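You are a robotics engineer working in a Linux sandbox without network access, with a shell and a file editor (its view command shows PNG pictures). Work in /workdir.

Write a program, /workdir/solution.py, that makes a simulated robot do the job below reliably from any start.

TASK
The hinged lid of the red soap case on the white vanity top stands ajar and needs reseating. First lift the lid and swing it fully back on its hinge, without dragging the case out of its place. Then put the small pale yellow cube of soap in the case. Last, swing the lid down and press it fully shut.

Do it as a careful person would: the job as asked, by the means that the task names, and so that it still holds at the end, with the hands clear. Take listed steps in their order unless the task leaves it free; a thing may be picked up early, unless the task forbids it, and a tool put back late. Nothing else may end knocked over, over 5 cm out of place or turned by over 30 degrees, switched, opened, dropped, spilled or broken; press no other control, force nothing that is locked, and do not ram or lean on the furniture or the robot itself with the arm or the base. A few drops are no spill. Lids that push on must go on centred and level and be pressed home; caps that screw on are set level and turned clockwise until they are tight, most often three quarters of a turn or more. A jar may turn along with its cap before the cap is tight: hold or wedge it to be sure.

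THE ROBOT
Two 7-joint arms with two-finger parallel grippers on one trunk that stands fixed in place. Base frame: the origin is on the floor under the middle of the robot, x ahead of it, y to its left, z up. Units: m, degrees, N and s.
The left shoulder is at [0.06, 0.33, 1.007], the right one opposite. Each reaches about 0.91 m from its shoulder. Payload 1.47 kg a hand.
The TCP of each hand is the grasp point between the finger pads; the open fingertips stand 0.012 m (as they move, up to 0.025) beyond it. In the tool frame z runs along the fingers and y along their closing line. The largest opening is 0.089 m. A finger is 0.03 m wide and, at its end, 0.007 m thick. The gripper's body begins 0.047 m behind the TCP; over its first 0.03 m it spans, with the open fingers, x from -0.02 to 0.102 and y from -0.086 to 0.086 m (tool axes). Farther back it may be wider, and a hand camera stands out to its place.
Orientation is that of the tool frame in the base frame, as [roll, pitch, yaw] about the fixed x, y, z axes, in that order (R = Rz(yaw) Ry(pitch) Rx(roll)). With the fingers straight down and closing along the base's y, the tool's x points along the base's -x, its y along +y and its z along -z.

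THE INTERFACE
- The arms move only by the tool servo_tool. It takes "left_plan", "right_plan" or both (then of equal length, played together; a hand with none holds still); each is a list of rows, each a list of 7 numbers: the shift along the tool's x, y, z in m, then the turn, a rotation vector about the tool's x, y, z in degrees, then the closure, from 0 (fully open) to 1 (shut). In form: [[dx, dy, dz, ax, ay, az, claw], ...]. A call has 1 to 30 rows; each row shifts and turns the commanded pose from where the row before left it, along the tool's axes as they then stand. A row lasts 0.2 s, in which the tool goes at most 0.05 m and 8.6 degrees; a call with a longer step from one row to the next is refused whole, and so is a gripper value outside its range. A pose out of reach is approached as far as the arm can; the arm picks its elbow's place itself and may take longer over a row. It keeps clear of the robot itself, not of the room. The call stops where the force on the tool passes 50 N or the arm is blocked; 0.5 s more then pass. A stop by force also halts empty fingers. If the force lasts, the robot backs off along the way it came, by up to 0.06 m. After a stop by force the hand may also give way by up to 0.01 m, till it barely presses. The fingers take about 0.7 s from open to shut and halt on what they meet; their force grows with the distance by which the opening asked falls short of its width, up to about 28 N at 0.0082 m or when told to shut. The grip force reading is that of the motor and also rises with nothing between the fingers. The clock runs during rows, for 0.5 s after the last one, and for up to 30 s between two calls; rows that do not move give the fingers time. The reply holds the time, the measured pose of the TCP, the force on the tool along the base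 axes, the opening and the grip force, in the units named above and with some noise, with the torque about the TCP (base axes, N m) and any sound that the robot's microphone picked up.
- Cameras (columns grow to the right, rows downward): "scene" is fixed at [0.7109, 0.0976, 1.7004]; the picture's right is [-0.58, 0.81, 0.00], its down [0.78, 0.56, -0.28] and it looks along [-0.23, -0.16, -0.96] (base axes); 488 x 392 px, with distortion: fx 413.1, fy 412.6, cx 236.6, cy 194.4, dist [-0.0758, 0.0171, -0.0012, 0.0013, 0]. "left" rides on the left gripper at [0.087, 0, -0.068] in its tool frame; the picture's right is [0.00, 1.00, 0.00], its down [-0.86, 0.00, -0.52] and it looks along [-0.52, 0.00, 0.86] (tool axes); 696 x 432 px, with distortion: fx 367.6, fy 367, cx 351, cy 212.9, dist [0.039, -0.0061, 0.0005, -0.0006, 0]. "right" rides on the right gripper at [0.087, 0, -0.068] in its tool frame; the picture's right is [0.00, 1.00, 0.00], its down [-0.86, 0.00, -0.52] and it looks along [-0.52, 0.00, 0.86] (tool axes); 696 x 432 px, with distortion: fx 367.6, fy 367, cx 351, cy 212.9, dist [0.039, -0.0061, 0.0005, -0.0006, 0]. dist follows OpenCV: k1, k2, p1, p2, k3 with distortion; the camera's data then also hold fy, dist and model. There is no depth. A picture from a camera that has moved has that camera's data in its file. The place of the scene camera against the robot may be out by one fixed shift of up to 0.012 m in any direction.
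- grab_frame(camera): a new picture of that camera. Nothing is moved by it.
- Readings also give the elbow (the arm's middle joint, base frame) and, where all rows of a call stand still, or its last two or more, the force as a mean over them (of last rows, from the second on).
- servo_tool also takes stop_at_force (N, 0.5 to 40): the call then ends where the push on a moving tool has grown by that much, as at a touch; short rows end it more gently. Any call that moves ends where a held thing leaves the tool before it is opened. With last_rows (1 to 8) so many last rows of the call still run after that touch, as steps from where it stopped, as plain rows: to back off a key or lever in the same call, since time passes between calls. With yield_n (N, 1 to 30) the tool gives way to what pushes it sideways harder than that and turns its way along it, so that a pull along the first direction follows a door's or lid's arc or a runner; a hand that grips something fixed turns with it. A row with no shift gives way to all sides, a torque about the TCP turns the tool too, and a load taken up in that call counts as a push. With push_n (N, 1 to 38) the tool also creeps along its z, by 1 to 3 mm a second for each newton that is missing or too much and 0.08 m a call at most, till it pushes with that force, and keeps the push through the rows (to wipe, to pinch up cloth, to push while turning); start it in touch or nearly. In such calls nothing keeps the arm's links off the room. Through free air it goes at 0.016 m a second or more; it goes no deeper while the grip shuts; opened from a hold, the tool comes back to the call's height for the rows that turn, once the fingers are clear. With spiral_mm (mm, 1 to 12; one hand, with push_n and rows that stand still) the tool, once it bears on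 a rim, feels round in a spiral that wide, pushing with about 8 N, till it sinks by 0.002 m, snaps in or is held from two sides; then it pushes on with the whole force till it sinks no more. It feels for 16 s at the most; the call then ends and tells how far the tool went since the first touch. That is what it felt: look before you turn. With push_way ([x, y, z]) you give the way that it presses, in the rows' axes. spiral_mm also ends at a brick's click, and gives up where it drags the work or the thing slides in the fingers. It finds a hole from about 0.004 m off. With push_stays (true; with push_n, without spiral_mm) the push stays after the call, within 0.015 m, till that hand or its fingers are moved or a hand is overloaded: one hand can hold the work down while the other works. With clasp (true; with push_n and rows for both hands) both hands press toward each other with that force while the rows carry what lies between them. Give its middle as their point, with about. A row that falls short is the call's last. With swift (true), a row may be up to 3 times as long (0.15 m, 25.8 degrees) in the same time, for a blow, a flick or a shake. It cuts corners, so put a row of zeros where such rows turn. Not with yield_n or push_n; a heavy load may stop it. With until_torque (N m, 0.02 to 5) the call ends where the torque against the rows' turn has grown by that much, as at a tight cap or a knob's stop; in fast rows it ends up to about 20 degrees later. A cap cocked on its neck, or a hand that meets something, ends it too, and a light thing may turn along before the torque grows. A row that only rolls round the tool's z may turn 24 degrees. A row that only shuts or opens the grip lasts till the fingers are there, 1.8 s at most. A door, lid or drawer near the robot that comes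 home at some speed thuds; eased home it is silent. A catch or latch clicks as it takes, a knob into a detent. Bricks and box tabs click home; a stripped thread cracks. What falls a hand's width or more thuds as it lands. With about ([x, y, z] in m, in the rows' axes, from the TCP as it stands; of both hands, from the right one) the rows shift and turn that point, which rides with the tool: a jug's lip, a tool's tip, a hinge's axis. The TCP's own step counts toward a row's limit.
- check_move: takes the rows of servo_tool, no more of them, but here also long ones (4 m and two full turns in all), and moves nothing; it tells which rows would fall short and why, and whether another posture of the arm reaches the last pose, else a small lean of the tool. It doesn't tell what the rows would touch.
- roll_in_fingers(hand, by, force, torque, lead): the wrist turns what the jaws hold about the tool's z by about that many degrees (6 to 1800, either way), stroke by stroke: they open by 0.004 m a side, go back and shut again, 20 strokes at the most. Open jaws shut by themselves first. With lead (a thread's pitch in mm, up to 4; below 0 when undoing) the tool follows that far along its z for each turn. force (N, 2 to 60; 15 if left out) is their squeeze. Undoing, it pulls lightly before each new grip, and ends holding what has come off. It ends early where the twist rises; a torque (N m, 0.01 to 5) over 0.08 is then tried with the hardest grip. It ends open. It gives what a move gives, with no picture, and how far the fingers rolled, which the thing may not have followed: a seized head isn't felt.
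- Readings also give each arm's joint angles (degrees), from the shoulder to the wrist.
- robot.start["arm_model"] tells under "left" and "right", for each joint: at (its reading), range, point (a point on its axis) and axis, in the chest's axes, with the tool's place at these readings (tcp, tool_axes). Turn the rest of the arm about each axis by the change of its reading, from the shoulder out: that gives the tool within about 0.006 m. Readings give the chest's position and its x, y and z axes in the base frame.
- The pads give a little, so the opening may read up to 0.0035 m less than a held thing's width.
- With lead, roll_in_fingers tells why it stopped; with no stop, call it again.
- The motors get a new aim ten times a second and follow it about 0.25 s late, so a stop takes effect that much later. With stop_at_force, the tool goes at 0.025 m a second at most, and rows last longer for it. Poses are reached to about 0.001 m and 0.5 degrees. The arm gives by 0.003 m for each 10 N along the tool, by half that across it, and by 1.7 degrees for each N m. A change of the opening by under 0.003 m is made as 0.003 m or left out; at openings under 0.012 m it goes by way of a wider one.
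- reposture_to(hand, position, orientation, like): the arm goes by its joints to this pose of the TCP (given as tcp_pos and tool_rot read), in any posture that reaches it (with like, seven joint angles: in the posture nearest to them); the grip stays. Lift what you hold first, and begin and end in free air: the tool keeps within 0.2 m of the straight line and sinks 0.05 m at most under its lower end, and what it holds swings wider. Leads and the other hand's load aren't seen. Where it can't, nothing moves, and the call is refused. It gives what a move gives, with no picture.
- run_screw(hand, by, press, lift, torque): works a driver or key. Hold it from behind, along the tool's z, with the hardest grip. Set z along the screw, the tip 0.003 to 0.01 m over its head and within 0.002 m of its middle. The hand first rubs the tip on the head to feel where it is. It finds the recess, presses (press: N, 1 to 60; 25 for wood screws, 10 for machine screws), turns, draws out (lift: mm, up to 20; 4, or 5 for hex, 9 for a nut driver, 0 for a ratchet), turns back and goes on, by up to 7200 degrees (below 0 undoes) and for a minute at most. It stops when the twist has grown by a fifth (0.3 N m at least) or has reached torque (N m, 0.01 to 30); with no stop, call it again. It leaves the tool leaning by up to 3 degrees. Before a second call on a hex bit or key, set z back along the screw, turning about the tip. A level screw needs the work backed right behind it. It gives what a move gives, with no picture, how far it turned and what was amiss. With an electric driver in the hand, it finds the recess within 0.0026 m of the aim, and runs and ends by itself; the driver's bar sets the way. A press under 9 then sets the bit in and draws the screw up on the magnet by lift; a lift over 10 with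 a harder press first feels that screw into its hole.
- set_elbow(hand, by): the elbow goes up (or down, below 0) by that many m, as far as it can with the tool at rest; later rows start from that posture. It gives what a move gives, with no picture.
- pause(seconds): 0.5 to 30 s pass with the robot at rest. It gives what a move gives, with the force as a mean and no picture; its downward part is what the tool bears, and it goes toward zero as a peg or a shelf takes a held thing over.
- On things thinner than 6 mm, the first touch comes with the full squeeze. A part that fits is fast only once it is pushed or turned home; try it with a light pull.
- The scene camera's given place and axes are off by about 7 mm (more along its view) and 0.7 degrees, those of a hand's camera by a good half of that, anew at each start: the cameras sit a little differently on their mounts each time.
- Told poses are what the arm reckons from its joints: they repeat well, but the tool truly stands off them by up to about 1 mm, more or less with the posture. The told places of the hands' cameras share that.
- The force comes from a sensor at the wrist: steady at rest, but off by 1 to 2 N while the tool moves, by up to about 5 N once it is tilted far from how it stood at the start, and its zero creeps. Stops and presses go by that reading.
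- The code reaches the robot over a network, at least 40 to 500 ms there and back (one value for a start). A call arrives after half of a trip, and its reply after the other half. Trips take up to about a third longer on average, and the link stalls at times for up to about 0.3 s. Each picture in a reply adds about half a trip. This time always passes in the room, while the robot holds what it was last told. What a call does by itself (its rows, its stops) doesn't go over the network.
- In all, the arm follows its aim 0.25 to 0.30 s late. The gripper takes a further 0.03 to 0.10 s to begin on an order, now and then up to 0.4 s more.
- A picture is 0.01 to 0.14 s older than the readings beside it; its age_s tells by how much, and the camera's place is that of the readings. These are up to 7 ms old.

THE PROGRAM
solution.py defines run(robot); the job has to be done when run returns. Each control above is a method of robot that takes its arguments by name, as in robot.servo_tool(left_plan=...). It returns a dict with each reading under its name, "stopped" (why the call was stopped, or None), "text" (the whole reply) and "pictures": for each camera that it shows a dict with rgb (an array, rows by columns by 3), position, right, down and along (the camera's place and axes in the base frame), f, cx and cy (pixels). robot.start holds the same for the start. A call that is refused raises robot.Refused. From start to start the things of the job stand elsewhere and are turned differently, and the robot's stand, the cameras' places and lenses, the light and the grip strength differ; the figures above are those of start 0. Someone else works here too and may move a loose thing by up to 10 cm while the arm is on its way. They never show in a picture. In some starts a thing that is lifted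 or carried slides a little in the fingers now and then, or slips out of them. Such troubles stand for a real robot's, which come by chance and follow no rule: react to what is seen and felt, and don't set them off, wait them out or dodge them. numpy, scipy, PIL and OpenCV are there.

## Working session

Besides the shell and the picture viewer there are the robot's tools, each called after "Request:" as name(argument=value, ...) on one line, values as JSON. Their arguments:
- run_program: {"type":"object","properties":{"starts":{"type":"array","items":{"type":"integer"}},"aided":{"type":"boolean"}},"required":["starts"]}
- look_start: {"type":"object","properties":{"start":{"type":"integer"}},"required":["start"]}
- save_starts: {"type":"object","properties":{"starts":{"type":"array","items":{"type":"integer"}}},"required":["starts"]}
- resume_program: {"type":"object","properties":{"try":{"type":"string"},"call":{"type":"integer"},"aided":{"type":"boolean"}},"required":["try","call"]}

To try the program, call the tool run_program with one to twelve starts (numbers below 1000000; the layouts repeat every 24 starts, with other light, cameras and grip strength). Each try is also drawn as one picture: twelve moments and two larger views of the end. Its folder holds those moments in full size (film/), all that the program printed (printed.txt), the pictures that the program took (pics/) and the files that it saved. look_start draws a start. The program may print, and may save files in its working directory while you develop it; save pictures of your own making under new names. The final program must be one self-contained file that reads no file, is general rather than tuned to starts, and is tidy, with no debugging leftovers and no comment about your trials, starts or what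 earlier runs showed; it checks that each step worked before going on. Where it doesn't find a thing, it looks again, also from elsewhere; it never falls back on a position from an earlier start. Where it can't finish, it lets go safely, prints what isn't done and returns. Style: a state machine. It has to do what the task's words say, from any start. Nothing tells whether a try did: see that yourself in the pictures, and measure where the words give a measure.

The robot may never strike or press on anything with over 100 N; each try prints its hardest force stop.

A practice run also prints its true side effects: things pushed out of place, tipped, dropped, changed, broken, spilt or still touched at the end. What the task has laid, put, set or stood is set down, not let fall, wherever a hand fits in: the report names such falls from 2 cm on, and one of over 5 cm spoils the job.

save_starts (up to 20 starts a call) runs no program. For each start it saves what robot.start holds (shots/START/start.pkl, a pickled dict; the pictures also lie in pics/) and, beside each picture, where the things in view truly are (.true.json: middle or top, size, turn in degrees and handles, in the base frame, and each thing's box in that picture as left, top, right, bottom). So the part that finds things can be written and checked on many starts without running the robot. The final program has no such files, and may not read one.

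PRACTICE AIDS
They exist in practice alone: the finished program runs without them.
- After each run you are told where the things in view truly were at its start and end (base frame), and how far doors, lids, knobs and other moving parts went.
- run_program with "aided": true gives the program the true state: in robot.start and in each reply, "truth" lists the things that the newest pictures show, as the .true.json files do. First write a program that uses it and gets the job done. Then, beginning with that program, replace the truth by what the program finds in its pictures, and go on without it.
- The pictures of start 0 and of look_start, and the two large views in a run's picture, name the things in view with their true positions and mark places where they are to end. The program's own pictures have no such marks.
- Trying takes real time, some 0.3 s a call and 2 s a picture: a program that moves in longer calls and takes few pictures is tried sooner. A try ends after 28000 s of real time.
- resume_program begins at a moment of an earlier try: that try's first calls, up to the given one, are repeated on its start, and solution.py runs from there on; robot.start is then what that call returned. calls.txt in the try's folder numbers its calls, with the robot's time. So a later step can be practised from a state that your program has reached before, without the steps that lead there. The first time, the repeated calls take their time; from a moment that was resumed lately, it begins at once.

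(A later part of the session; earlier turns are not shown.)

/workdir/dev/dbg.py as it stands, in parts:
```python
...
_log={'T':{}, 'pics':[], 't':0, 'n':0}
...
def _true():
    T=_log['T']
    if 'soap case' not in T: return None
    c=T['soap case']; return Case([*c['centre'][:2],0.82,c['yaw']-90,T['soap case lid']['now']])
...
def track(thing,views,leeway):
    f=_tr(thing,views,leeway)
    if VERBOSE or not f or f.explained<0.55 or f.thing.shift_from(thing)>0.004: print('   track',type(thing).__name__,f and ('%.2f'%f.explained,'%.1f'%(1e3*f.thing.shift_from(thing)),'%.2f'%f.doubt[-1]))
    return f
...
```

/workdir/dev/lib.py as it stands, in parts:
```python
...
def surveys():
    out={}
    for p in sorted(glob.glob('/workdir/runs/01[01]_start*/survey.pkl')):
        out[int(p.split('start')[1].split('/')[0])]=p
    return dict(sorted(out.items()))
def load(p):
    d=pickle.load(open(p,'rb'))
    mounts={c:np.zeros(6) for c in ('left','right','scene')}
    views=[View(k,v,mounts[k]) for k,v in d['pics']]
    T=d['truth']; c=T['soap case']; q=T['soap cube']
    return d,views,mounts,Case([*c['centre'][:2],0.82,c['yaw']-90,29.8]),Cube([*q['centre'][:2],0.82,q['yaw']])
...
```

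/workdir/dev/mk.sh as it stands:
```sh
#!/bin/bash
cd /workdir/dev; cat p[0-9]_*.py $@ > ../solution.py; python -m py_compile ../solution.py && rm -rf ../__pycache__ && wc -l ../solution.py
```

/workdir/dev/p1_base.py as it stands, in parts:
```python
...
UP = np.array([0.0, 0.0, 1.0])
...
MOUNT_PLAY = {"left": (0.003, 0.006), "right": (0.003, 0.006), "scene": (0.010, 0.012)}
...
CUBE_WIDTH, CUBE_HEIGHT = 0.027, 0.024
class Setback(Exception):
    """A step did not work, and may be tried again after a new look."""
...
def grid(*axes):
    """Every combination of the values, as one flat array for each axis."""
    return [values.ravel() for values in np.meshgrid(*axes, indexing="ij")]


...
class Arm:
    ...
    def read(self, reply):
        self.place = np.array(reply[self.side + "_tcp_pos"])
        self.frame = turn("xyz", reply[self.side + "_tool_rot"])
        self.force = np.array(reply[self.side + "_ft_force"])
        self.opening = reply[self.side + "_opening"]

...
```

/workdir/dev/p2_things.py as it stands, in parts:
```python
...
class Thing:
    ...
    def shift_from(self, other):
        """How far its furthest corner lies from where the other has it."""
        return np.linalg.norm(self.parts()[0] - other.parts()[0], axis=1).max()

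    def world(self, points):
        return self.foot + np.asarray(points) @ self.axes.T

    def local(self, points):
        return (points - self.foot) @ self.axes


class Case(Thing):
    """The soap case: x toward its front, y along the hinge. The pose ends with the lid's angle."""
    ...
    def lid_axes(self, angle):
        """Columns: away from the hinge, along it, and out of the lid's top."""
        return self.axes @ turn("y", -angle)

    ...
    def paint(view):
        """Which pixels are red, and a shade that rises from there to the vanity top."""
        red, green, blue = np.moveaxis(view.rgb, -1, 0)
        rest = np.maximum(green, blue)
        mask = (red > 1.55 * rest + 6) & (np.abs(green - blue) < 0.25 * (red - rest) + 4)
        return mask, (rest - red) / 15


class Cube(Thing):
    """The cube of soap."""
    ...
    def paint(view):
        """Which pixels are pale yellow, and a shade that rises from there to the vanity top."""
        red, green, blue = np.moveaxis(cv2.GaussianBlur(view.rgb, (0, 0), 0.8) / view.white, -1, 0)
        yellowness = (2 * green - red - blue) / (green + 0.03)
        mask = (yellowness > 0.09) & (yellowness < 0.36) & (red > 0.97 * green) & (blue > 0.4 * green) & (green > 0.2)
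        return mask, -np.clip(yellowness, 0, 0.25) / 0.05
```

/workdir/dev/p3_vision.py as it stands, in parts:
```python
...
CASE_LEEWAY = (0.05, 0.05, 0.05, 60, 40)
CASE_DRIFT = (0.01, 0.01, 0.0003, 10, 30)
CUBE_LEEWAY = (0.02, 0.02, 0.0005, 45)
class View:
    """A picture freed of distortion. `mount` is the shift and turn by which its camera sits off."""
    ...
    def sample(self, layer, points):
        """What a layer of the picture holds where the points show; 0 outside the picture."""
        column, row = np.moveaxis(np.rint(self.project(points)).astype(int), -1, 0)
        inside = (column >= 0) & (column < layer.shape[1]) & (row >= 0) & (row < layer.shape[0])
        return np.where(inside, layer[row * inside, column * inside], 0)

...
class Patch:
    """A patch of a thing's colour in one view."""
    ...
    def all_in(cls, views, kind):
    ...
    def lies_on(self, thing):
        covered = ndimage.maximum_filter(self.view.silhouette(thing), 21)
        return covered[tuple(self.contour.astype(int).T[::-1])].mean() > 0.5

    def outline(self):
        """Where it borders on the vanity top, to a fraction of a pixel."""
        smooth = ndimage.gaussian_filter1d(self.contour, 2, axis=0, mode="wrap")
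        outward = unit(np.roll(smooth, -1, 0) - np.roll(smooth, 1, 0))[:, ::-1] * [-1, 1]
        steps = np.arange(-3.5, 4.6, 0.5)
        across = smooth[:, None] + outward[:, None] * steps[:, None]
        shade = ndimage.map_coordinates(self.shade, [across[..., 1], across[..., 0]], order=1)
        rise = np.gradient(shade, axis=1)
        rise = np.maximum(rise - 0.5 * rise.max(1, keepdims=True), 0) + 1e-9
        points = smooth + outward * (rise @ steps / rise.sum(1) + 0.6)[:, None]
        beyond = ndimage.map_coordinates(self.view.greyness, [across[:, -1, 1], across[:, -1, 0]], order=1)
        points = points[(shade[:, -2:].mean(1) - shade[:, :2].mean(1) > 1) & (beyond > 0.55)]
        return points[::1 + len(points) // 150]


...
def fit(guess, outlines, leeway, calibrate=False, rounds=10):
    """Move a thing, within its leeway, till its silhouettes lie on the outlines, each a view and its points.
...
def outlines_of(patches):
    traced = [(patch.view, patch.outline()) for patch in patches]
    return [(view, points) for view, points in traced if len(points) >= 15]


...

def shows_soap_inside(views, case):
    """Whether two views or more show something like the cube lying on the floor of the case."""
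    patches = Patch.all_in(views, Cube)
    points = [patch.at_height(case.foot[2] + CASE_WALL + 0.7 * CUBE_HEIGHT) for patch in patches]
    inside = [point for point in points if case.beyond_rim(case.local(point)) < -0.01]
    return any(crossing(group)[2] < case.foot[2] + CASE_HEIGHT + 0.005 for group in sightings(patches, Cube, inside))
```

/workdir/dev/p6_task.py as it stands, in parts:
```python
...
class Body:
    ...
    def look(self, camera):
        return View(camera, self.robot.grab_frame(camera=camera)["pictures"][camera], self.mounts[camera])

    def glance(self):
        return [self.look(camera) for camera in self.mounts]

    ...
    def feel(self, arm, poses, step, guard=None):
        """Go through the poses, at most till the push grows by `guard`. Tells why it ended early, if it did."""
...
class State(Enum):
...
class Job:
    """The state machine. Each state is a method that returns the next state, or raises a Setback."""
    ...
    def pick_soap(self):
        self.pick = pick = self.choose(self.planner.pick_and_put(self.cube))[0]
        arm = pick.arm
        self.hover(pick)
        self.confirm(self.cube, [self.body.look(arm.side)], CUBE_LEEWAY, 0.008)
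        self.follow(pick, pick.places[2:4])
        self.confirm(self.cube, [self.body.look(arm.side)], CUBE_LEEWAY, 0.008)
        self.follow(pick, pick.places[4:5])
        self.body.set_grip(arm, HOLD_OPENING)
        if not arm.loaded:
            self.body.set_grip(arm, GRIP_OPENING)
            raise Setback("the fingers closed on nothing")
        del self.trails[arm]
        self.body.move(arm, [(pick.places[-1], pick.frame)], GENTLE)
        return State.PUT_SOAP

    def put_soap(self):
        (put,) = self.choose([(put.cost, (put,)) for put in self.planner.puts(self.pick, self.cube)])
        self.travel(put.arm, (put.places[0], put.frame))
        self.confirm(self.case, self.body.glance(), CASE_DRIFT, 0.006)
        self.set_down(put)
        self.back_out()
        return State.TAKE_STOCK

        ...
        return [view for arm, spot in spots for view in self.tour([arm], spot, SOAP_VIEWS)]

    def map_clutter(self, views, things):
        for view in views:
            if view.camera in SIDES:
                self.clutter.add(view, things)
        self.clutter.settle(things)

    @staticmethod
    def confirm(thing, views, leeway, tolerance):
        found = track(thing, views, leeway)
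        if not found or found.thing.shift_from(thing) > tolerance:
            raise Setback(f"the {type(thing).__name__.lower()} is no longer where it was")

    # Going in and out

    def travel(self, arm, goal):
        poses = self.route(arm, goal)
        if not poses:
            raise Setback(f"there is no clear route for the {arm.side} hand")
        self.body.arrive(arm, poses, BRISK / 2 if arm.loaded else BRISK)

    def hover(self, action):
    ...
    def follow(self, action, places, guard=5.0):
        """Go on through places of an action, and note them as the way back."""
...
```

```bash
cd /workdir/dev && cat > t_log.py <<'EOF'
from lib import *
import sys
d=pickle.load(open('/workdir/runs/%s/log.pkl'%sys.argv[1],'rb')); last=None
for i,(st,cam,p,T) in enumerate(d['pics']):
    c=T['soap case']; q=T.get('soap cube',{}); k=(c['centre'],c['yaw'],c['tilt'],T['soap case lid']['now'],q.get('centre'),q.get('yaw'))
    if k!=last: print(i,st,cam,k)
    last=k
EOF
python t_log.py 014_start4; python - <<'EOF'
from lib import *
ims=[]
for s in (2,3,5):
    d=pickle.load(open('/workdir/runs/014_start%d/log.pkl'%s,'rb'))
    c=[x for x in d['pics'] if x[0]=='FIND_SOAP' and x[1]=='left' and x[2]['position'][2]<1.0]
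    st,cam,p,T=c[0]; v=View(cam,p,np.zeros(6)); q=T['soap cube']
    m,sh=Cube.paint(v); im=np.clip(v.rgb[...,::-1],0,255).astype(np.uint8).copy()
    for P in Patch.all_in([v],Cube):
        for x in P.outline(): cv2.circle(im,tuple(np.rint(x).astype(int).tolist()),1,(255,0,0),-1)
    ims.append(np.hstack([im,np.dstack([m*255,np.clip(-sh*50,0,255),np.clip(-sh*50,0,255)]).astype(np.uint8)])[100:400])
cv2.imwrite('/workdir/view/a.png',np.vstack(ims))
EOF
```

```text
0 None left ([0.65, -0.075, 0.836], 168.0, 0, 29.8, [0.57, -0.208, 0.832], -86.0)
29 OPEN_LID left ([0.651, -0.076, 0.836], 168.0, 0, 29.8, [0.57, -0.208, 0.832], -86.0)
31 OPEN_LID scene ([0.651, -0.076, 0.836], 168.0, 0, 29.7, [0.57, -0.208, 0.832], -86.0)
32 OPEN_LID left ([0.653, -0.074, 0.836], 171.0, 0, 124.9, [0.57, -0.208, 0.832], -86.0)
40 OPEN_LID left ([0.654, -0.075, 0.836], 171.0, 0, 124.6, [0.57, -0.208, 0.832], -86.0)
43 OPEN_LID left ([0.654, -0.075, 0.836], 172.0, 0, 128.0, [0.57, -0.208, 0.832], -86.0)
53 FIND_SOAP left ([0.654, -0.075, 0.836], 172.0, 0, 128.0, [0.654, -0.069, 0.88], 3.0)
56 FIND_SOAP left ([0.654, -0.075, 0.836], 172.0, 0, 128.1, [0.655, -0.069, 0.836], 4.0)
64 LOWER_LID left ([0.655, -0.075, 0.836], 172.0, 0, 127.8, [0.655, -0.069, 0.836], 4.0)
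67 LOWER_LID left ([0.655, -0.075, 0.836], 172.0, 0, 39.9, [0.655, -0.069, 0.836], 4.0)
75 PRESS_LID left ([0.654, -0.076, 0.836], 172.0, 0, -0.0, [0.654, -0.069, 0.836], 4.0)
```

View /workdir/view/a.png

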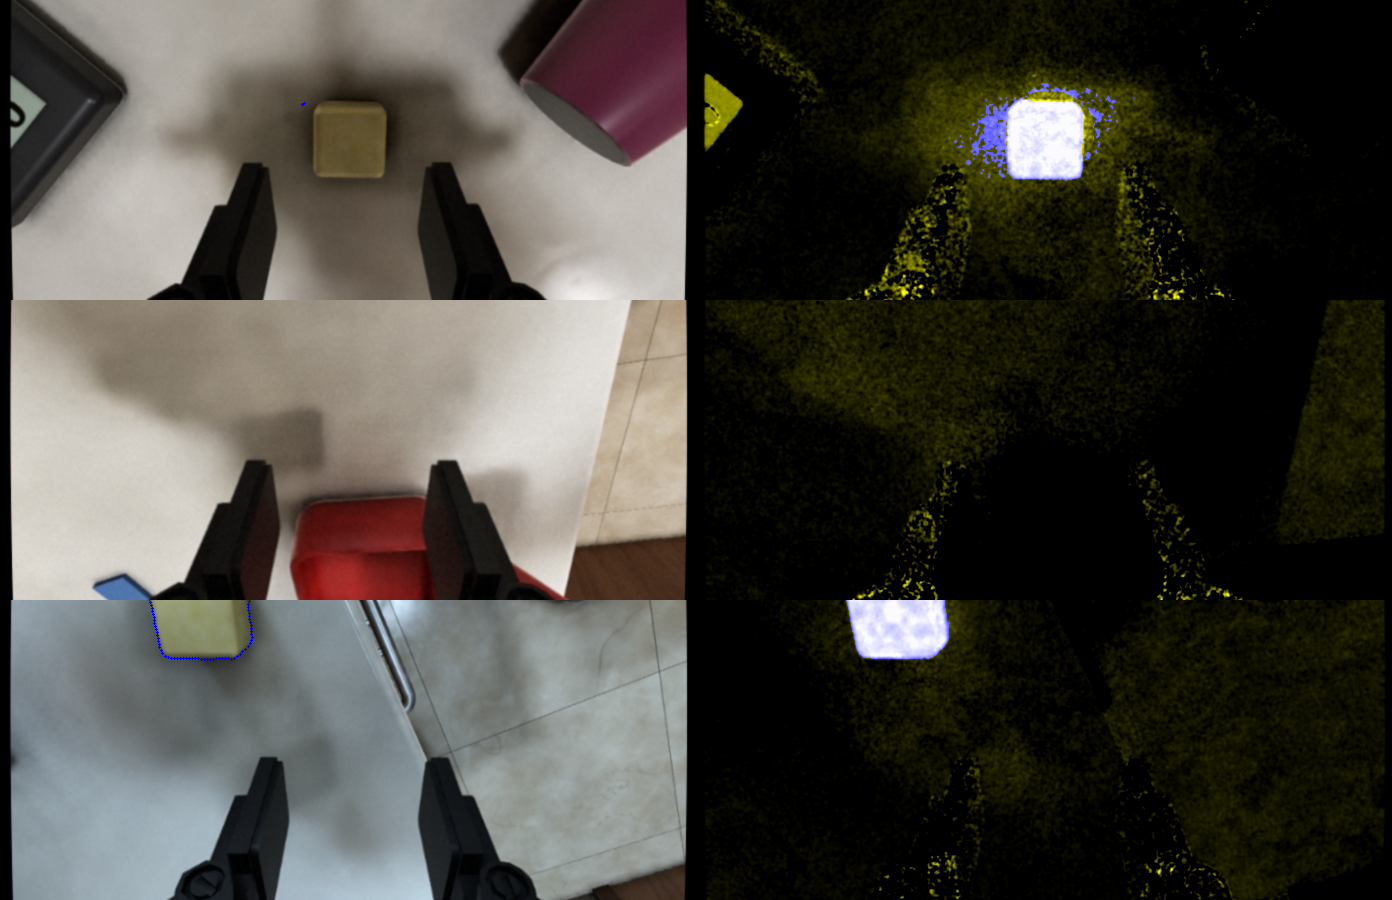

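```bash
cd /workdir/dev && python - <<'EOF'
s=open('p3_vision.py').read()
s=s.replace('''def shows_soap_inside(''','''def shows_cube(view, cube):
    """Whether the view has the cube's colour all over the core of where it should be."""
    core = cube.world(np.transpose(grid(*[np.linspace(-0.007, 0.007, 3)] * 3)) + CUBE_HEIGHT / 2 * UP)
    return view.sample(Cube.paint(view)[0], core).mean() > 0.8


def shows_soap_inside(''')
open('p3_vision.py','w').write(s)
s=open('p6_task.py').read()
s=s.replace('''        self.confirm(self.cube, [self.body.look(arm.side)], CUBE_LEEWAY, 0.008)
        self.follow(pick, pick.places[2:4])
        self.confirm(self.cube, [self.body.look(arm.side)], CUBE_LEEWAY, 0.008)
        self.follow(pick, pick.places[4:5])
''','''        for places in (pick.places[2:4], pick.places[4:5]):
            if not shows_cube(self.body.look(arm.side), self.cube):
                raise Setback("the cube is no longer where it was")
            self.follow(pick, places)
''')
s=s.replace("self.confirm(self.case, self.body.glance(), CASE_DRIFT, 0.006)","self.confirm_case()")
a=s.index("    @staticmethod\n    def confirm("); b=s.index("    # Going in and out")
s=s[:a]+'''    def confirm_case(self):
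        found = track(self.case, self.body.glance(), CASE_DRIFT)
        if not found or found.thing.shift_from(self.case) > 0.007:
            raise Setback("the case is no longer where it was")

'''+s[b:]
open('p6_task.py','w').write(s)
EOF
cat > dbg2.py <<'EOF'
_fo=Job.follow
def _follow(s,a,places,guard=5.0):
    if guard<9: 
        _fo(s,a,places,guard); _rep(s,a); return
    for p in places:
        _fo(s,a,p[None],guard); _rep(s,a)
def _rep(s,a):
    s.body.look('scene'); s.body.look(a.arm.side); T=_log['T']; c=T['soap case']
    print('    ',c['centre'],c['yaw'],c['tilt'],T['soap case lid']['now'],[x.force.tolist() for x in s.arms],np.round(s.case.local(a.arm.place)*1e3))
Job.follow=_follow
Job.take_stock=lambda s:(s.body.glance(),print(_true().pose),State.DONE)[-1]
EOF
./mk.sh dbg.py dbg2.py; grep -n -B2 -A3 'reposture' ../runs/014_start4/calls.txt | head -60; grep -i -A2 'refus\|no way' ../runs/014_start4/calls.txt | head
```

```text
1333 ../solution.py
1:1 2.6 s reposture_to
2:2 5.4 s reposture_to
3-3 5.6 s grab_frame
4-4 5.8 s grab_frame
5-5 6.1 s grab_frame
--
15-15 21.6 s check_move
16-16 26.5 s servo_tool
17:17 28.3 s reposture_to
18-18 28.7 s check_move
19-19 34.0 s servo_tool
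20-20 34.1 s grab_frame
--
29-29 49.9 s check_move
30-30 51.2 s servo_tool
31:31 52.1 s reposture_to
32-32 52.3 s check_move
33-33 53.6 s servo_tool
34:34 61.7 s reposture_to
35-35 61.8 s grab_frame
36-36 62.0 s grab_frame
37-37 62.3 s grab_frame
--
44-44 73.3 s check_move
45-45 79.4 s servo_tool
46:46 81.0 s reposture_to
47-47 81.3 s check_move
48-48 86.0 s servo_tool
49-49 86.2 s grab_frame
--
53-53 92.7 s check_move
54-54 97.2 s servo_tool
55:55 98.5 s reposture_to
56-56 98.8 s check_move
57-57 102.7 s servo_tool
58-58 102.8 s grab_frame
--
62-62 109.5 s check_move
63-63 115.5 s servo_tool
64:64 117.1 s reposture_to
65-65 117.5 s check_move
66-66 122.1 s servo_tool
67-67 122.2 s grab_frame
--
71-71 128.8 s check_move
72-72 133.9 s servo_tool
73:73 135.3 s reposture_to
74-74 135.8 s check_move
75-75 140.7 s servo_tool
76-76 140.8 s grab_frame
--
83-83 151.3 s check_move
84-84 156.4 s servo_tool
85:85 157.8 s reposture_to
86-86 158.2 s check_move
87-87 163.5 s servo_tool
88-88 163.6 s grab_frame
--
95-95 174.2 s check_move
96-96 179.1 s servo_tool
```

Request:
run_program(starts=[4], aided=true)

```text
start 4: the program ran to its end; ended at 137 s after 94 calls; force stops 0; side effects: none; picture: runs/015_start4/film.png
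truly, at the start (base frame, m): soap case lid middle [0.649, -0.082, 0.875], turned to 29.8 degrees (shut 0.0, open 130.0); soap cube middle [0.57, -0.208, 0.832], turned -86.0 degrees; soap case middle [0.65, -0.075, 0.836], turned 168.0 degrees; drinking glass middle [0.569, 0.34, 0.868], turned -90.0 degrees
truly, at the end (base frame, m): soap case lid middle [0.639, -0.133, 0.878], turned to 125.7 degrees (shut 0.0, open 130.0); soap cube middle [0.57, -0.208, 0.832], turned -86.0 degrees; soap case middle [0.651, -0.076, 0.836], turned 169.0 degrees; brush head middle [0.678, 0.52, 1.032], turned to -0.0 degrees (shut 0.0, open 360.0); drinking glass middle [0.569, 0.34, 0.868], turned -90.0 degrees; toothbrush button middle [0.674, 0.52, 0.91], slid to -0.0 (shut 0.0, open 0.003)
truly, parts that move: soap case lid turns from 0 (shut) to 130 (open) degrees: 29.8 at the start, 29.7 to 126.1 on the way, 125.7 at the end; toothbrush button slides from 0 (shut) to 3 (open) mm: -0 at the start, -0 to -0 on the way, -0 at the end; brush head turns from 0 (shut) to 360 (open) degrees: -0 at the start, -0 to -0 on the way, -0 at the end; charger contact lid turns from 0 (shut) to 100 (open) degrees: 100 at the start, 100 to 100 on the way, 100 at the end; vaporiser switch turns from -9 (shut) to 9 (open) degrees: -9 at the start, -9 to -9 on the way, -9 at the end; roller heater switch turns from -9 (shut) to 9 (open) degrees: -9 at the start, -9 to -9 on the way, -9 at the end; hair dryer switch turns from -9 (shut) to 9 (open) degrees: -9 at the start, -9 to -9 on the way, -9 at the end; vanity top right drawer slides from 0 (shut) to 362 (open) mm: 0 at the start, 0 to 0 on the way, 0 at the end
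#29 t55 ([0.2, 0.2, 2.8, 0.1, -0.4], 29.8) OPEN_LID
  plan ['l 0.37 t65 h-75 c15', 'r 0.32 t30 h-12 c-102']
     [0.65, -0.075, 0.836] 168.0 0 29.8 [[-2.8, 0.8, 2.3], [-0.1, 0.1, 0.1]] [ 47. -39.  55.]
   #41 l 7.0  F [-2.8, 0.9, 2.5] z 0.8676 
   track Case ('0.63', '4.3', '0.28')
     [0.65, -0.075, 0.836] 168.0 0 29.7 [[-3.2, 1.3, 7.0], [0.0, 0.0, 0.1]] [53. 40. 71.]
     [0.651, -0.075, 0.836] 168.0 0 29.7 [[-3.0, 1.2, 7.0], [-0.3, 0.0, 0.0]] [41. 40. 72.]
     [0.651, -0.076, 0.836] 168.0 0 37.5 [[-3.1, 1.2, 7.0], [-0.1, 0.4, -0.1]] [35. 40. 83.]
     [0.651, -0.076, 0.836] 168.0 0 48.4 [[-3.1, 1.3, 7.0], [-0.2, 0.2, -0.1]] [26. 39. 93.]
     [0.651, -0.076, 0.836] 168.0 0 58.9 [[-3.0, 1.2, 7.0], [-0.2, 0.0, 0.0]] [ 16.  40. 101.]
     [0.651, -0.076, 0.836] 168.0 0 68.6 [[-3.0, 0.9, 6.9], [-0.2, 0.2, 0.2]] [  5.  39. 108.]
     [0.651, -0.076, 0.836] 168.0 0 79.1 [[-3.1, 1.1, 7.0], [0.1, 0.0, 0.1]] [ -6.  39. 112.]
     [0.651, -0.076, 0.836] 168.0 0 89.1 [[-3.1, 1.3, 7.1], [-0.2, 0.2, 0.1]] [-18.  39. 113.]
     [0.651, -0.076, 0.836] 168.0 0 99.0 [[-2.9, 1.1, 6.9], [-0.2, 0.2, -0.1]] [-28.  40. 113.]
     [0.651, -0.075, 0.836] 168.0 1 107.5 [[-3.4, 1.6, 6.8], [0.2, 1.6, 1.9]] [-36.  39. 111.]
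     [0.651, -0.075, 0.836] 169.0 0 118.3 [[-3.4, 1.9, 6.9], [0.0, 0.2, 0.1]] [-47.  39. 105.]
[ 6.510e-01 -7.600e-02  8.200e-01  7.900e+01  1.257e+02]
Done: the lid was swung back, the soap is in the case and the lid is shut.
end t137 calls 94 pics 42 cpu 15
```

```bash
cd /workdir/dev && cat > dbg2.py <<'EOF'
_fo=Job.follow
class _End(BaseException): pass
def _follow(s,a,places,guard=5.0):
    if guard<9: 
        _fo(s,a,places,guard); return
    _fo(s,a,places[:7],guard); _rep(s,a,90)
    P=a.places[4:-4]; n=s.case.lid_axes(130)[:,2]
    for ang in np.arange(95,146,2.5):
        p=np.array([np.interp(ang,np.linspace(s.case.lid,130,11),P[:,k]) for k in range(3)])+max(ang-130,0)*0.001*n
        s.body.feel(a.arm,[(p,a.frame)]*3,0.002); _rep(s,a,ang)
        if np.linalg.norm(a.arm.force)>6: break
    raise _End
def _rep(s,a,ang):
    s.body.look(a.arm.side); T=_log['T']; c=T['soap case']
    print('    ',ang,T['soap case lid']['now'],c['centre'],c['yaw'],c['tilt'],np.round(a.arm.force@s.case.axes,1),np.round(_true().local(a.arm.place)*1e3,1))
Job.follow=_follow
HOLD_FORCE=12.
_run=run
def run(robot):
    try: _run(robot)
    except _End: pass
EOF
./mk.sh dbg.py dbg2.py
```

```text
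1343 ../solution.py
```

Request:
run_program(starts=[4], aided=true)

```text
start 4: the program ran to its end; ended at 129 s after 86 calls; force stops 0; side effects: soap case is still touched; soap case lid is still touched; picture: runs/016_start4/film.png
truly, at the start (base frame, m): soap case lid middle [0.649, -0.082, 0.875], turned to 29.8 degrees (shut 0.0, open 130.0); soap cube middle [0.57, -0.208, 0.832], turned -86.0 degrees; soap case middle [0.65, -0.075, 0.836], turned 168.0 degrees; drinking glass middle [0.569, 0.34, 0.868], turned -90.0 degrees
truly, at the end (base frame, m): soap case lid middle [0.639, -0.136, 0.876], turned to 130.0 degrees (shut 0.0, open 130.0); soap cube middle [0.57, -0.208, 0.832], turned -86.0 degrees; soap case middle [0.651, -0.077, 0.836], turned 169.0 degrees; mosquito mat middle [0.749, 0.12, 0.822], turned -75.0 degrees; battery charger middle [0.871, 0.01, 0.856], turned -90.0 degrees; hair dryer middle [0.75, -0.235, 0.852], turned -85.0 degrees; mosquito mat middle [0.749, 0.17, 0.822], turned -90.0 degrees; hair dryer switch middle [0.749, -0.276, 0.872], turned to -9.0 degrees (shut -9.0, open 9.0); vaporiser switch middle [0.836, 0.15, 0.84], turned to -9.0 degrees (shut -9.0, open 9.0); charger contact lid middle [0.923, 0.01, 0.927], turned to 100.0 degrees (shut 0.0, open 100.0); mosquito vaporiser middle [0.887, 0.15, 0.842], turned -90.0 degrees; hair dryer cord middle [0.967, -0.177, 0.851]; battery charger cord middle [1.008, 0.011, 0.864]; roller heater switch middle [0.794, 0.265, 0.845], turned to -9.0 degrees (shut -9.0, open 9.0); hair roller middle [0.689, 0.3, 0.851], turned -90.0 degrees; mosquito vaporiser cord middle [1.011, 0.151, 0.865]
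truly, parts that move: soap case lid turns from 0 (shut) to 130 (open) degrees: 29.8 at the start, 29.7 to 130 on the way, 130 at the end; toothbrush button slides from 0 (shut) to 3 (open) mm: -0 at the start, -0 to -0 on the way, -0 at the end; brush head turns from 0 (shut) to 360 (open) degrees: -0 at the start, -0 to -0 on the way, -0 at the end; charger contact lid turns from 0 (shut) to 100 (open) degrees: 100 at the start, 100 to 100 on the way, 100 at the end; vaporiser switch turns from -9 (shut) to 9 (open) degrees: -9 at the start, -9 to -9 on the way, -9 at the end; hair dryer switch turns from -9 (shut) to 9 (open) degrees: -9 at the start, -9 to -9 on the way, -9 at the end; roller heater switch turns from -9 (shut) to 9 (open) degrees: -9 at the start, -9 to -9 on the way, -9 at the end; vanity top right drawer slides from 0 (shut) to 362 (open) mm: 0 at the start, 0 to 0 on the way, 0 at the end
#29 t54 ([0.3, 0.3, 3.0, 0.1, -0.5], 29.8) OPEN_LID
  plan ['l 0.38 t65 h-75 c15', 'r 0.33 t30 h-12 c-102']
   #39 l 12.0  F [-3.7, 2.4, 11.0] z 0.8664 
   track Case ('0.55', '4.7', '0.29')
     90 89.3 [0.651, -0.076, 0.836] 168.0 0 [0.  0.3 0.1] [-17.7  40.6 116.1]
     95.0 93.6 [0.651, -0.076, 0.836] 168.0 0 [0.1 0.1 0.2] [-21.8  40.7 115.2]
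     97.5 96.4 [0.651, -0.076, 0.836] 168.0 0 [0.1 0.  0.1] [-24.8  41.2 115.3]
     100.0 98.5 [0.651, -0.076, 0.836] 168.0 0 [0.1 0.1 0.1] [-27.1  41.1 114.6]
     102.5 100.6 [0.651, -0.076, 0.836] 168.0 0 [-0.   0.1  0.2] [-29.4  41.2 114.9]
     105.0 103.8 [0.651, -0.076, 0.836] 168.0 1 [ 1.4 -0.2  0.3] [-31.9  41.5 113.9]
     107.5 106.0 [0.651, -0.076, 0.836] 168.0 0 [ 1.8 -0.4  1.1] [-34.3  41.5 113.2]
     110.0 107.6 [0.651, -0.076, 0.836] 168.0 0 [ 2.  -0.5  1.3] [-36.2  41.5 112.5]
     112.5 110.5 [0.651, -0.076, 0.836] 168.0 0 [ 2.1 -0.7  1.1] [-38.6  41.7 111.8]
     115.0 112.9 [0.651, -0.076, 0.836] 168.0 1 [ 2.2 -0.9  1.5] [-40.7  41.6 111.1]
     117.5 116.0 [0.651, -0.076, 0.836] 168.0 0 [1.1 0.3 0. ] [-43.7  41.1 109.2]
     120.0 117.9 [0.651, -0.076, 0.836] 168.0 1 [ 1.8 -0.2  1. ] [-45.6  40.9 108.9]
     122.5 120.2 [0.651, -0.076, 0.836] 168.0 0 [0.5 0.1 0.7] [-47.6  41.1 106.9]
     125.0 122.3 [0.651, -0.076, 0.836] 168.0 1 [ 2.1 -0.7  1.9] [-49.   41.3 106.7]
     127.5 124.5 [0.651, -0.076, 0.836] 168.0 0 [ 1.  -0.6  1.2] [-51.3  41.6 104.2]
     130.0 127.1 [0.651, -0.076, 0.836] 168.0 1 [2.1 1.2 2.5] [-52.9  41.4 104. ]
     132.5 130.0 [0.651, -0.076, 0.837] 168.0 2 [ 2.9 -0.2  3.3] [-54.3  41.5 103.6]
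     135.0 130.0 [0.651, -0.076, 0.836] 168.0 0 [ 2.5 -0.4  2.8] [-56.7  41.4 100.5]
     137.5 130.0 [0.651, -0.077, 0.836] 169.0 0 [ 4.7 -0.9  3.1] [-55.6  42.6 100.3]
     140.0 130.0 [0.651, -0.077, 0.836] 169.0 0 [5.2 0.1 6.1] [-56.3  42.3 100.1]
end t129 calls 86 pics 35 cpu 13
```

```bash
cd /workdir/dev && cat > t_z.py <<'EOF'
from lib import *
import sys
E=[]
for p in sorted(glob.glob('/workdir/runs/01[34]_start*/log.pkl')):
    d=pickle.load(open(p,'rb')); mounts={c:np.zeros(6) for c in MOUNT_PLAY}
    pre=[x for x in d['pics'] if x[0] is None]; op=[x for x in d['pics'] if x[0]=='OPEN_LID']
    sv=[View(c,q,mounts[c]) for _,c,q,T in pre[-9:]]; hv=[View(c,q,mounts[c]) for _,c,q,T in op[:6]]
    T=pre[-1][3]; c=T['soap case']; tc=Case([*c['centre'][:2],0.82,c['yaw']-90,29.8])
    def ol(V): return outlines_of([P for P in Patch.all_in(V,Case) if P.lies_on(tc)])
    O,H,H2=ol(sv),ol(hv[:3]),ol(hv[3:]); e=[]
    for X in (O,O+H,O+H+H2):
        f=fit(tc,X,CASE_LEEWAY,True,12); e.append((f.thing.pose-tc.pose)*[1e3,1e3,1e3,1,1])
    E.append(e); print(p[14:26],np.round(np.array(e),1).tolist(),np.round(f.doubt[2]*1e3,1))
E=np.array(E); print(np.round(E.mean(0),2)); print(np.round(E.std(0),2))
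EOF
python t_z.py
```

```text
013_start1/l [[-0.2, 0.5, 1.0, 0.5, 0.2], [-0.2, 0.5, 0.5, 0.5, 0.5], [-0.2, 0.5, 0.7, 0.3, 0.9]] 0.6
013_start19/ [[-0.6, -0.9, 1.1, 0.3, -0.4], [-0.7, -1.1, 1.5, -0.2, -1.5], [-0.4, -0.7, 0.9, 0.4, -0.3]] 0.5
014_start0/l [[0.0, 0.5, 2.7, 0.2, -0.4], [0.8, 0.4, 0.1, 0.0, -0.3], [1.1, 0.5, -0.5, 0.2, -0.1]] 0.6
014_start14/ [[-1.5, -0.1, 2.6, 0.1, -0.0], [-1.0, -0.0, 1.1, 0.2, 0.8], [-1.2, -0.1, 1.7, 0.2, 0.8]] 0.5
014_start15/ [[-1.3, -0.6, 2.7, 0.1, -0.0], [-1.1, -0.8, 1.6, 0.2, 1.8], [-1.0, -0.9, 2.1, 0.1, 0.6]] 0.5
014_start2/l [[0.9, 1.1, 1.7, 0.6, 0.9], [0.8, 1.1, 2.0, 0.6, 1.0], [1.3, 1.2, 2.1, 0.6, 0.5]] 0.5
014_start3/l [[0.2, -0.5, -0.9, -0.4, 1.1], [0.1, -0.5, -0.8, -0.4, 0.8], [0.6, -0.3, -1.4, -0.4, 0.7]] 0.6
014_start4/l [[0.0, 0.8, 5.3, 0.2, -0.0], [0.8, 0.8, 2.7, 0.1, 0.1], [1.0, 0.9, 2.8, -0.0, 0.2]] 0.6
014_start5/l [[-1.5, -0.8, 1.9, -0.0, -0.2], [-1.1, -0.6, 0.8, 0.2, 0.2], [-0.9, -0.6, 1.1, 0.5, 0.2]] 0.6
014_start6/l [[-0.6, -0.2, 1.2, -0.0, 0.4], [-0.5, -0.2, 0.3, 0.2, 1.0], [-0.4, -0.1, 0.3, 0.2, 0.7]] 0.5
[[-0.46 -0.03  1.91  0.17  0.16]
 [-0.21 -0.05  0.98  0.14  0.44]
 [-0.03  0.03  0.98  0.2   0.41]]
[[0.74 0.67 1.53 0.27 0.5 ]
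 [0.75 0.69 0.96 0.26 0.85]
 [0.88 0.65 1.22 0.27 0.39]]
```

```bash
cd /workdir/dev && cat > t_z2.py <<'EOF'
from lib import *
import lib,inspect
src=open('p3_vision.py').read()
D=[]
for p in sorted(glob.glob('/workdir/runs/01[34]_start*/log.pkl')):
    d=pickle.load(open(p,'rb')); pre=[x for x in d['pics'] if x[0] is None]
    T=pre[-1][3]; c=T['soap case']; tc=Case([*c['centre'][:2],0.82,c['yaw']-90,29.8])
    D.append(([(c,q) for _,c,q,T in pre[-9:]],tc))
for s,p in surveys().items():
    d,views,mounts,tc,tq=load(p); D.append((d['pics'][3:],tc))
E={}
for pics,tc in D:
    mounts={c:np.zeros(6) for c in MOUNT_PLAY}
    P=[P for P in Patch.all_in([View(c,q,mounts[c]) for c,q in pics],Case) if P.lies_on(tc)]
    for off in (0.6,0.3,0.0):
        ns=dict(globals()); exec(src.replace('rise.sum(1) + 0.6)','rise.sum(1) + %f)'%off),ns)
        O=[(q.view,ns['Patch'].outline(q)) for q in P]; O=[o for o in O if len(o[1])>=15]
        for play in ((0.003,0.006),(0.002,0.004),(0.0015,0.004)):
            MOUNT_PLAY['left']=MOUNT_PLAY['right']=play
            f=fit(tc,O,CASE_LEEWAY,True,12); E.setdefault((off,play),[]).append([*((f.thing.pose-tc.pose)*[1e3,1e3,1e3,1,1]),f.explained])
np.set_printoptions(suppress=True)
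for k,e in E.items(): e=np.array(e); print(k,np.round(e.mean(0),2),np.round(e.std(0),2),np.round([e[:,2].min(),e[:,2].max()],1))
EOF
python t_z2.py
```

```text
(0.6, (0.003, 0.006)) [-0.37 -0.08  1.29  0.1   0.2   0.91] [0.67 0.69 1.55 0.27 0.79 0.03] [-1.5  5.3]
(0.6, (0.002, 0.004)) [-0.37 -0.04  1.28  0.1   0.21  0.9 ] [0.65 0.69 1.58 0.26 0.89 0.03] [-1.5  5.6]
(0.6, (0.0015, 0.004)) [-0.37 -0.03  1.29  0.09  0.24  0.89] [0.66 0.71 1.66 0.26 0.92 0.03] [-1.3  5.9]
(0.3, (0.003, 0.006)) [-0.23 -0.07  0.92  0.1   0.12  0.9 ] [0.69 0.68 1.51 0.26 1.02 0.03] [-1.9  4.4]
(0.3, (0.002, 0.004)) [-0.21 -0.03  0.85  0.1   0.11  0.89] [0.68 0.69 1.56 0.26 1.08 0.03] [-1.8  4.7]
(0.3, (0.0015, 0.004)) [-0.2  -0.    0.82  0.09  0.13  0.88] [0.69 0.7  1.64 0.26 1.12 0.04] [-1.7  4.8]
(0.0, (0.003, 0.006)) [-0.08 -0.06  0.5   0.1   0.03  0.88] [0.72 0.68 1.51 0.25 1.14 0.04] [-2.5  3.5]
(0.0, (0.002, 0.004)) [-0.04 -0.02  0.38  0.09  0.    0.87] [0.71 0.69 1.57 0.26 1.22 0.04] [-2.2  3.6]
(0.0, (0.0015, 0.004)) [-0.02  0.01  0.3   0.08  0.02  0.86] [0.73 0.71 1.65 0.26 1.27 0.04] [-2.3  3.7]
```

```bash
cd /workdir && for s in 0 4; do head -12 runs/014_start$s/printed.txt | cut -c1-200; done; grep -c chk runs/014_*/printed.txt; python - <<'EOF'
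import json,glob
for s in (0,4):
    for p in sorted(glob.glob('runs/014_start%d/pics/0[0-4]*_right.json'%s))[:6]:
        d=json.load(open(p)); print(p[-14:],d['position'],d['along'])
EOF
```

```text
Setback in finding the case: it found no way there; nothing moved
#85 t154 ([0.3, 0.5, 1.6, 0.2, -0.3], 29.8) OPEN_LID
  plan ['l 0.90 t65 h-30 c60', 'r 0.08 t42 h36 c58']
   #95 l 7.0  F [-1.7, 0.9, 7.4] z 0.8681 
#129 t244 ([-0.4, 0.5, 1.6, -0.1, 0.0], 130.0) FIND_SOAP
  plan ['r 0.18 t30 h-4 c-4', 'r 0.21 t30 h56 c56']
  plan ['r 0.21 t30 h56 c56']
#179 t330 ([-0.5, 0.4, 1.7, -0.1, -0.1], 130.0) LOWER_LID
  plan ['r 0.08 t37 h45 c-45', 'l 0.02 t16 h-13 c59']
   #189 r 7.0  F [-1.9, 0.1, 6.5] z 0.873 
#223 t415 ([-0.4, 0.4, 1.7, 0.5, 0.5], 36.1) PRESS_LID
  plan ['l 0.11 t20 h-45 c-45']
Setback in finding the case: it found no way there; nothing moved
#97 t180 ([0.2, 0.6, 3.9, 0.3, -0.1], 29.8) OPEN_LID
  plan ['l 0.68 t66 h-16 c-104', 'r 0.38 t15 h-12 c78']
   #107 l 7.0  F [-3.5, 0.1, 6.8] z 0.8697 
   track Case ('0.80', '6.4', '0.47')
#141 t270 ([0.5, 0.2, 3.9, 0.9, 0.2], 124.9) OPEN_LID
  plan ['l 0.04 t25 h-45 c45', 'r 0.00 t20 h82 c-98']
   #151 l 7.0  F [-1.9, 1.0, 6.1] z 0.8756 
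#185 t363 ([0.9, 0.4, 3.9, 0.3, 0.2], 128.0) FIND_SOAP
  plan ['r 0.05 t15 h3 c3', 'r 0.13 t15 h93 c93']
  plan ['r 0.13 t15 h93 c93']
#236 t448 ([1.1, 0.5, 3.8, 0.2, 0.1], 128.1) LOWER_LID
runs/014_start0/printed.txt:0
runs/014_start14/printed.txt:0
runs/014_start15/printed.txt:0
runs/014_start2/printed.txt:0
runs/014_start3/printed.txt:0
runs/014_start4/printed.txt:0
runs/014_start5/printed.txt:0
runs/014_start6/printed.txt:0
000_right.json [0.2785, -0.1434, 1.1906] [0.5214, -0.0008, -0.8534]
005_right.json [0.3878, -0.3725, 1.3449] [0.5043, 0.236, -0.8306]
031_right.json [0.3875, -0.3735, 1.3453] [0.5067, 0.2396, -0.8281]
000_right.json [0.2445, -0.2091, 1.2016] [0.5179, 0.0028, -0.8555]
005_right.json [0.388, -0.3722, 1.3452] [0.5054, 0.2346, -0.8304]
025_right.json [0.6913, -0.2267, 1.1802] [-0.183, 0.4611, -0.8682]
029_right.json [0.6529, -0.073, 1.2037] [-0.1004, -0.0425, -0.9941]
033_right.json [0.5674, 0.0608, 1.1798] [0.216, -0.4524, -0.8653]
046_right.json [0.3878, -0.3723, 1.3449] [0.5058, 0.234, -0.8303]
```

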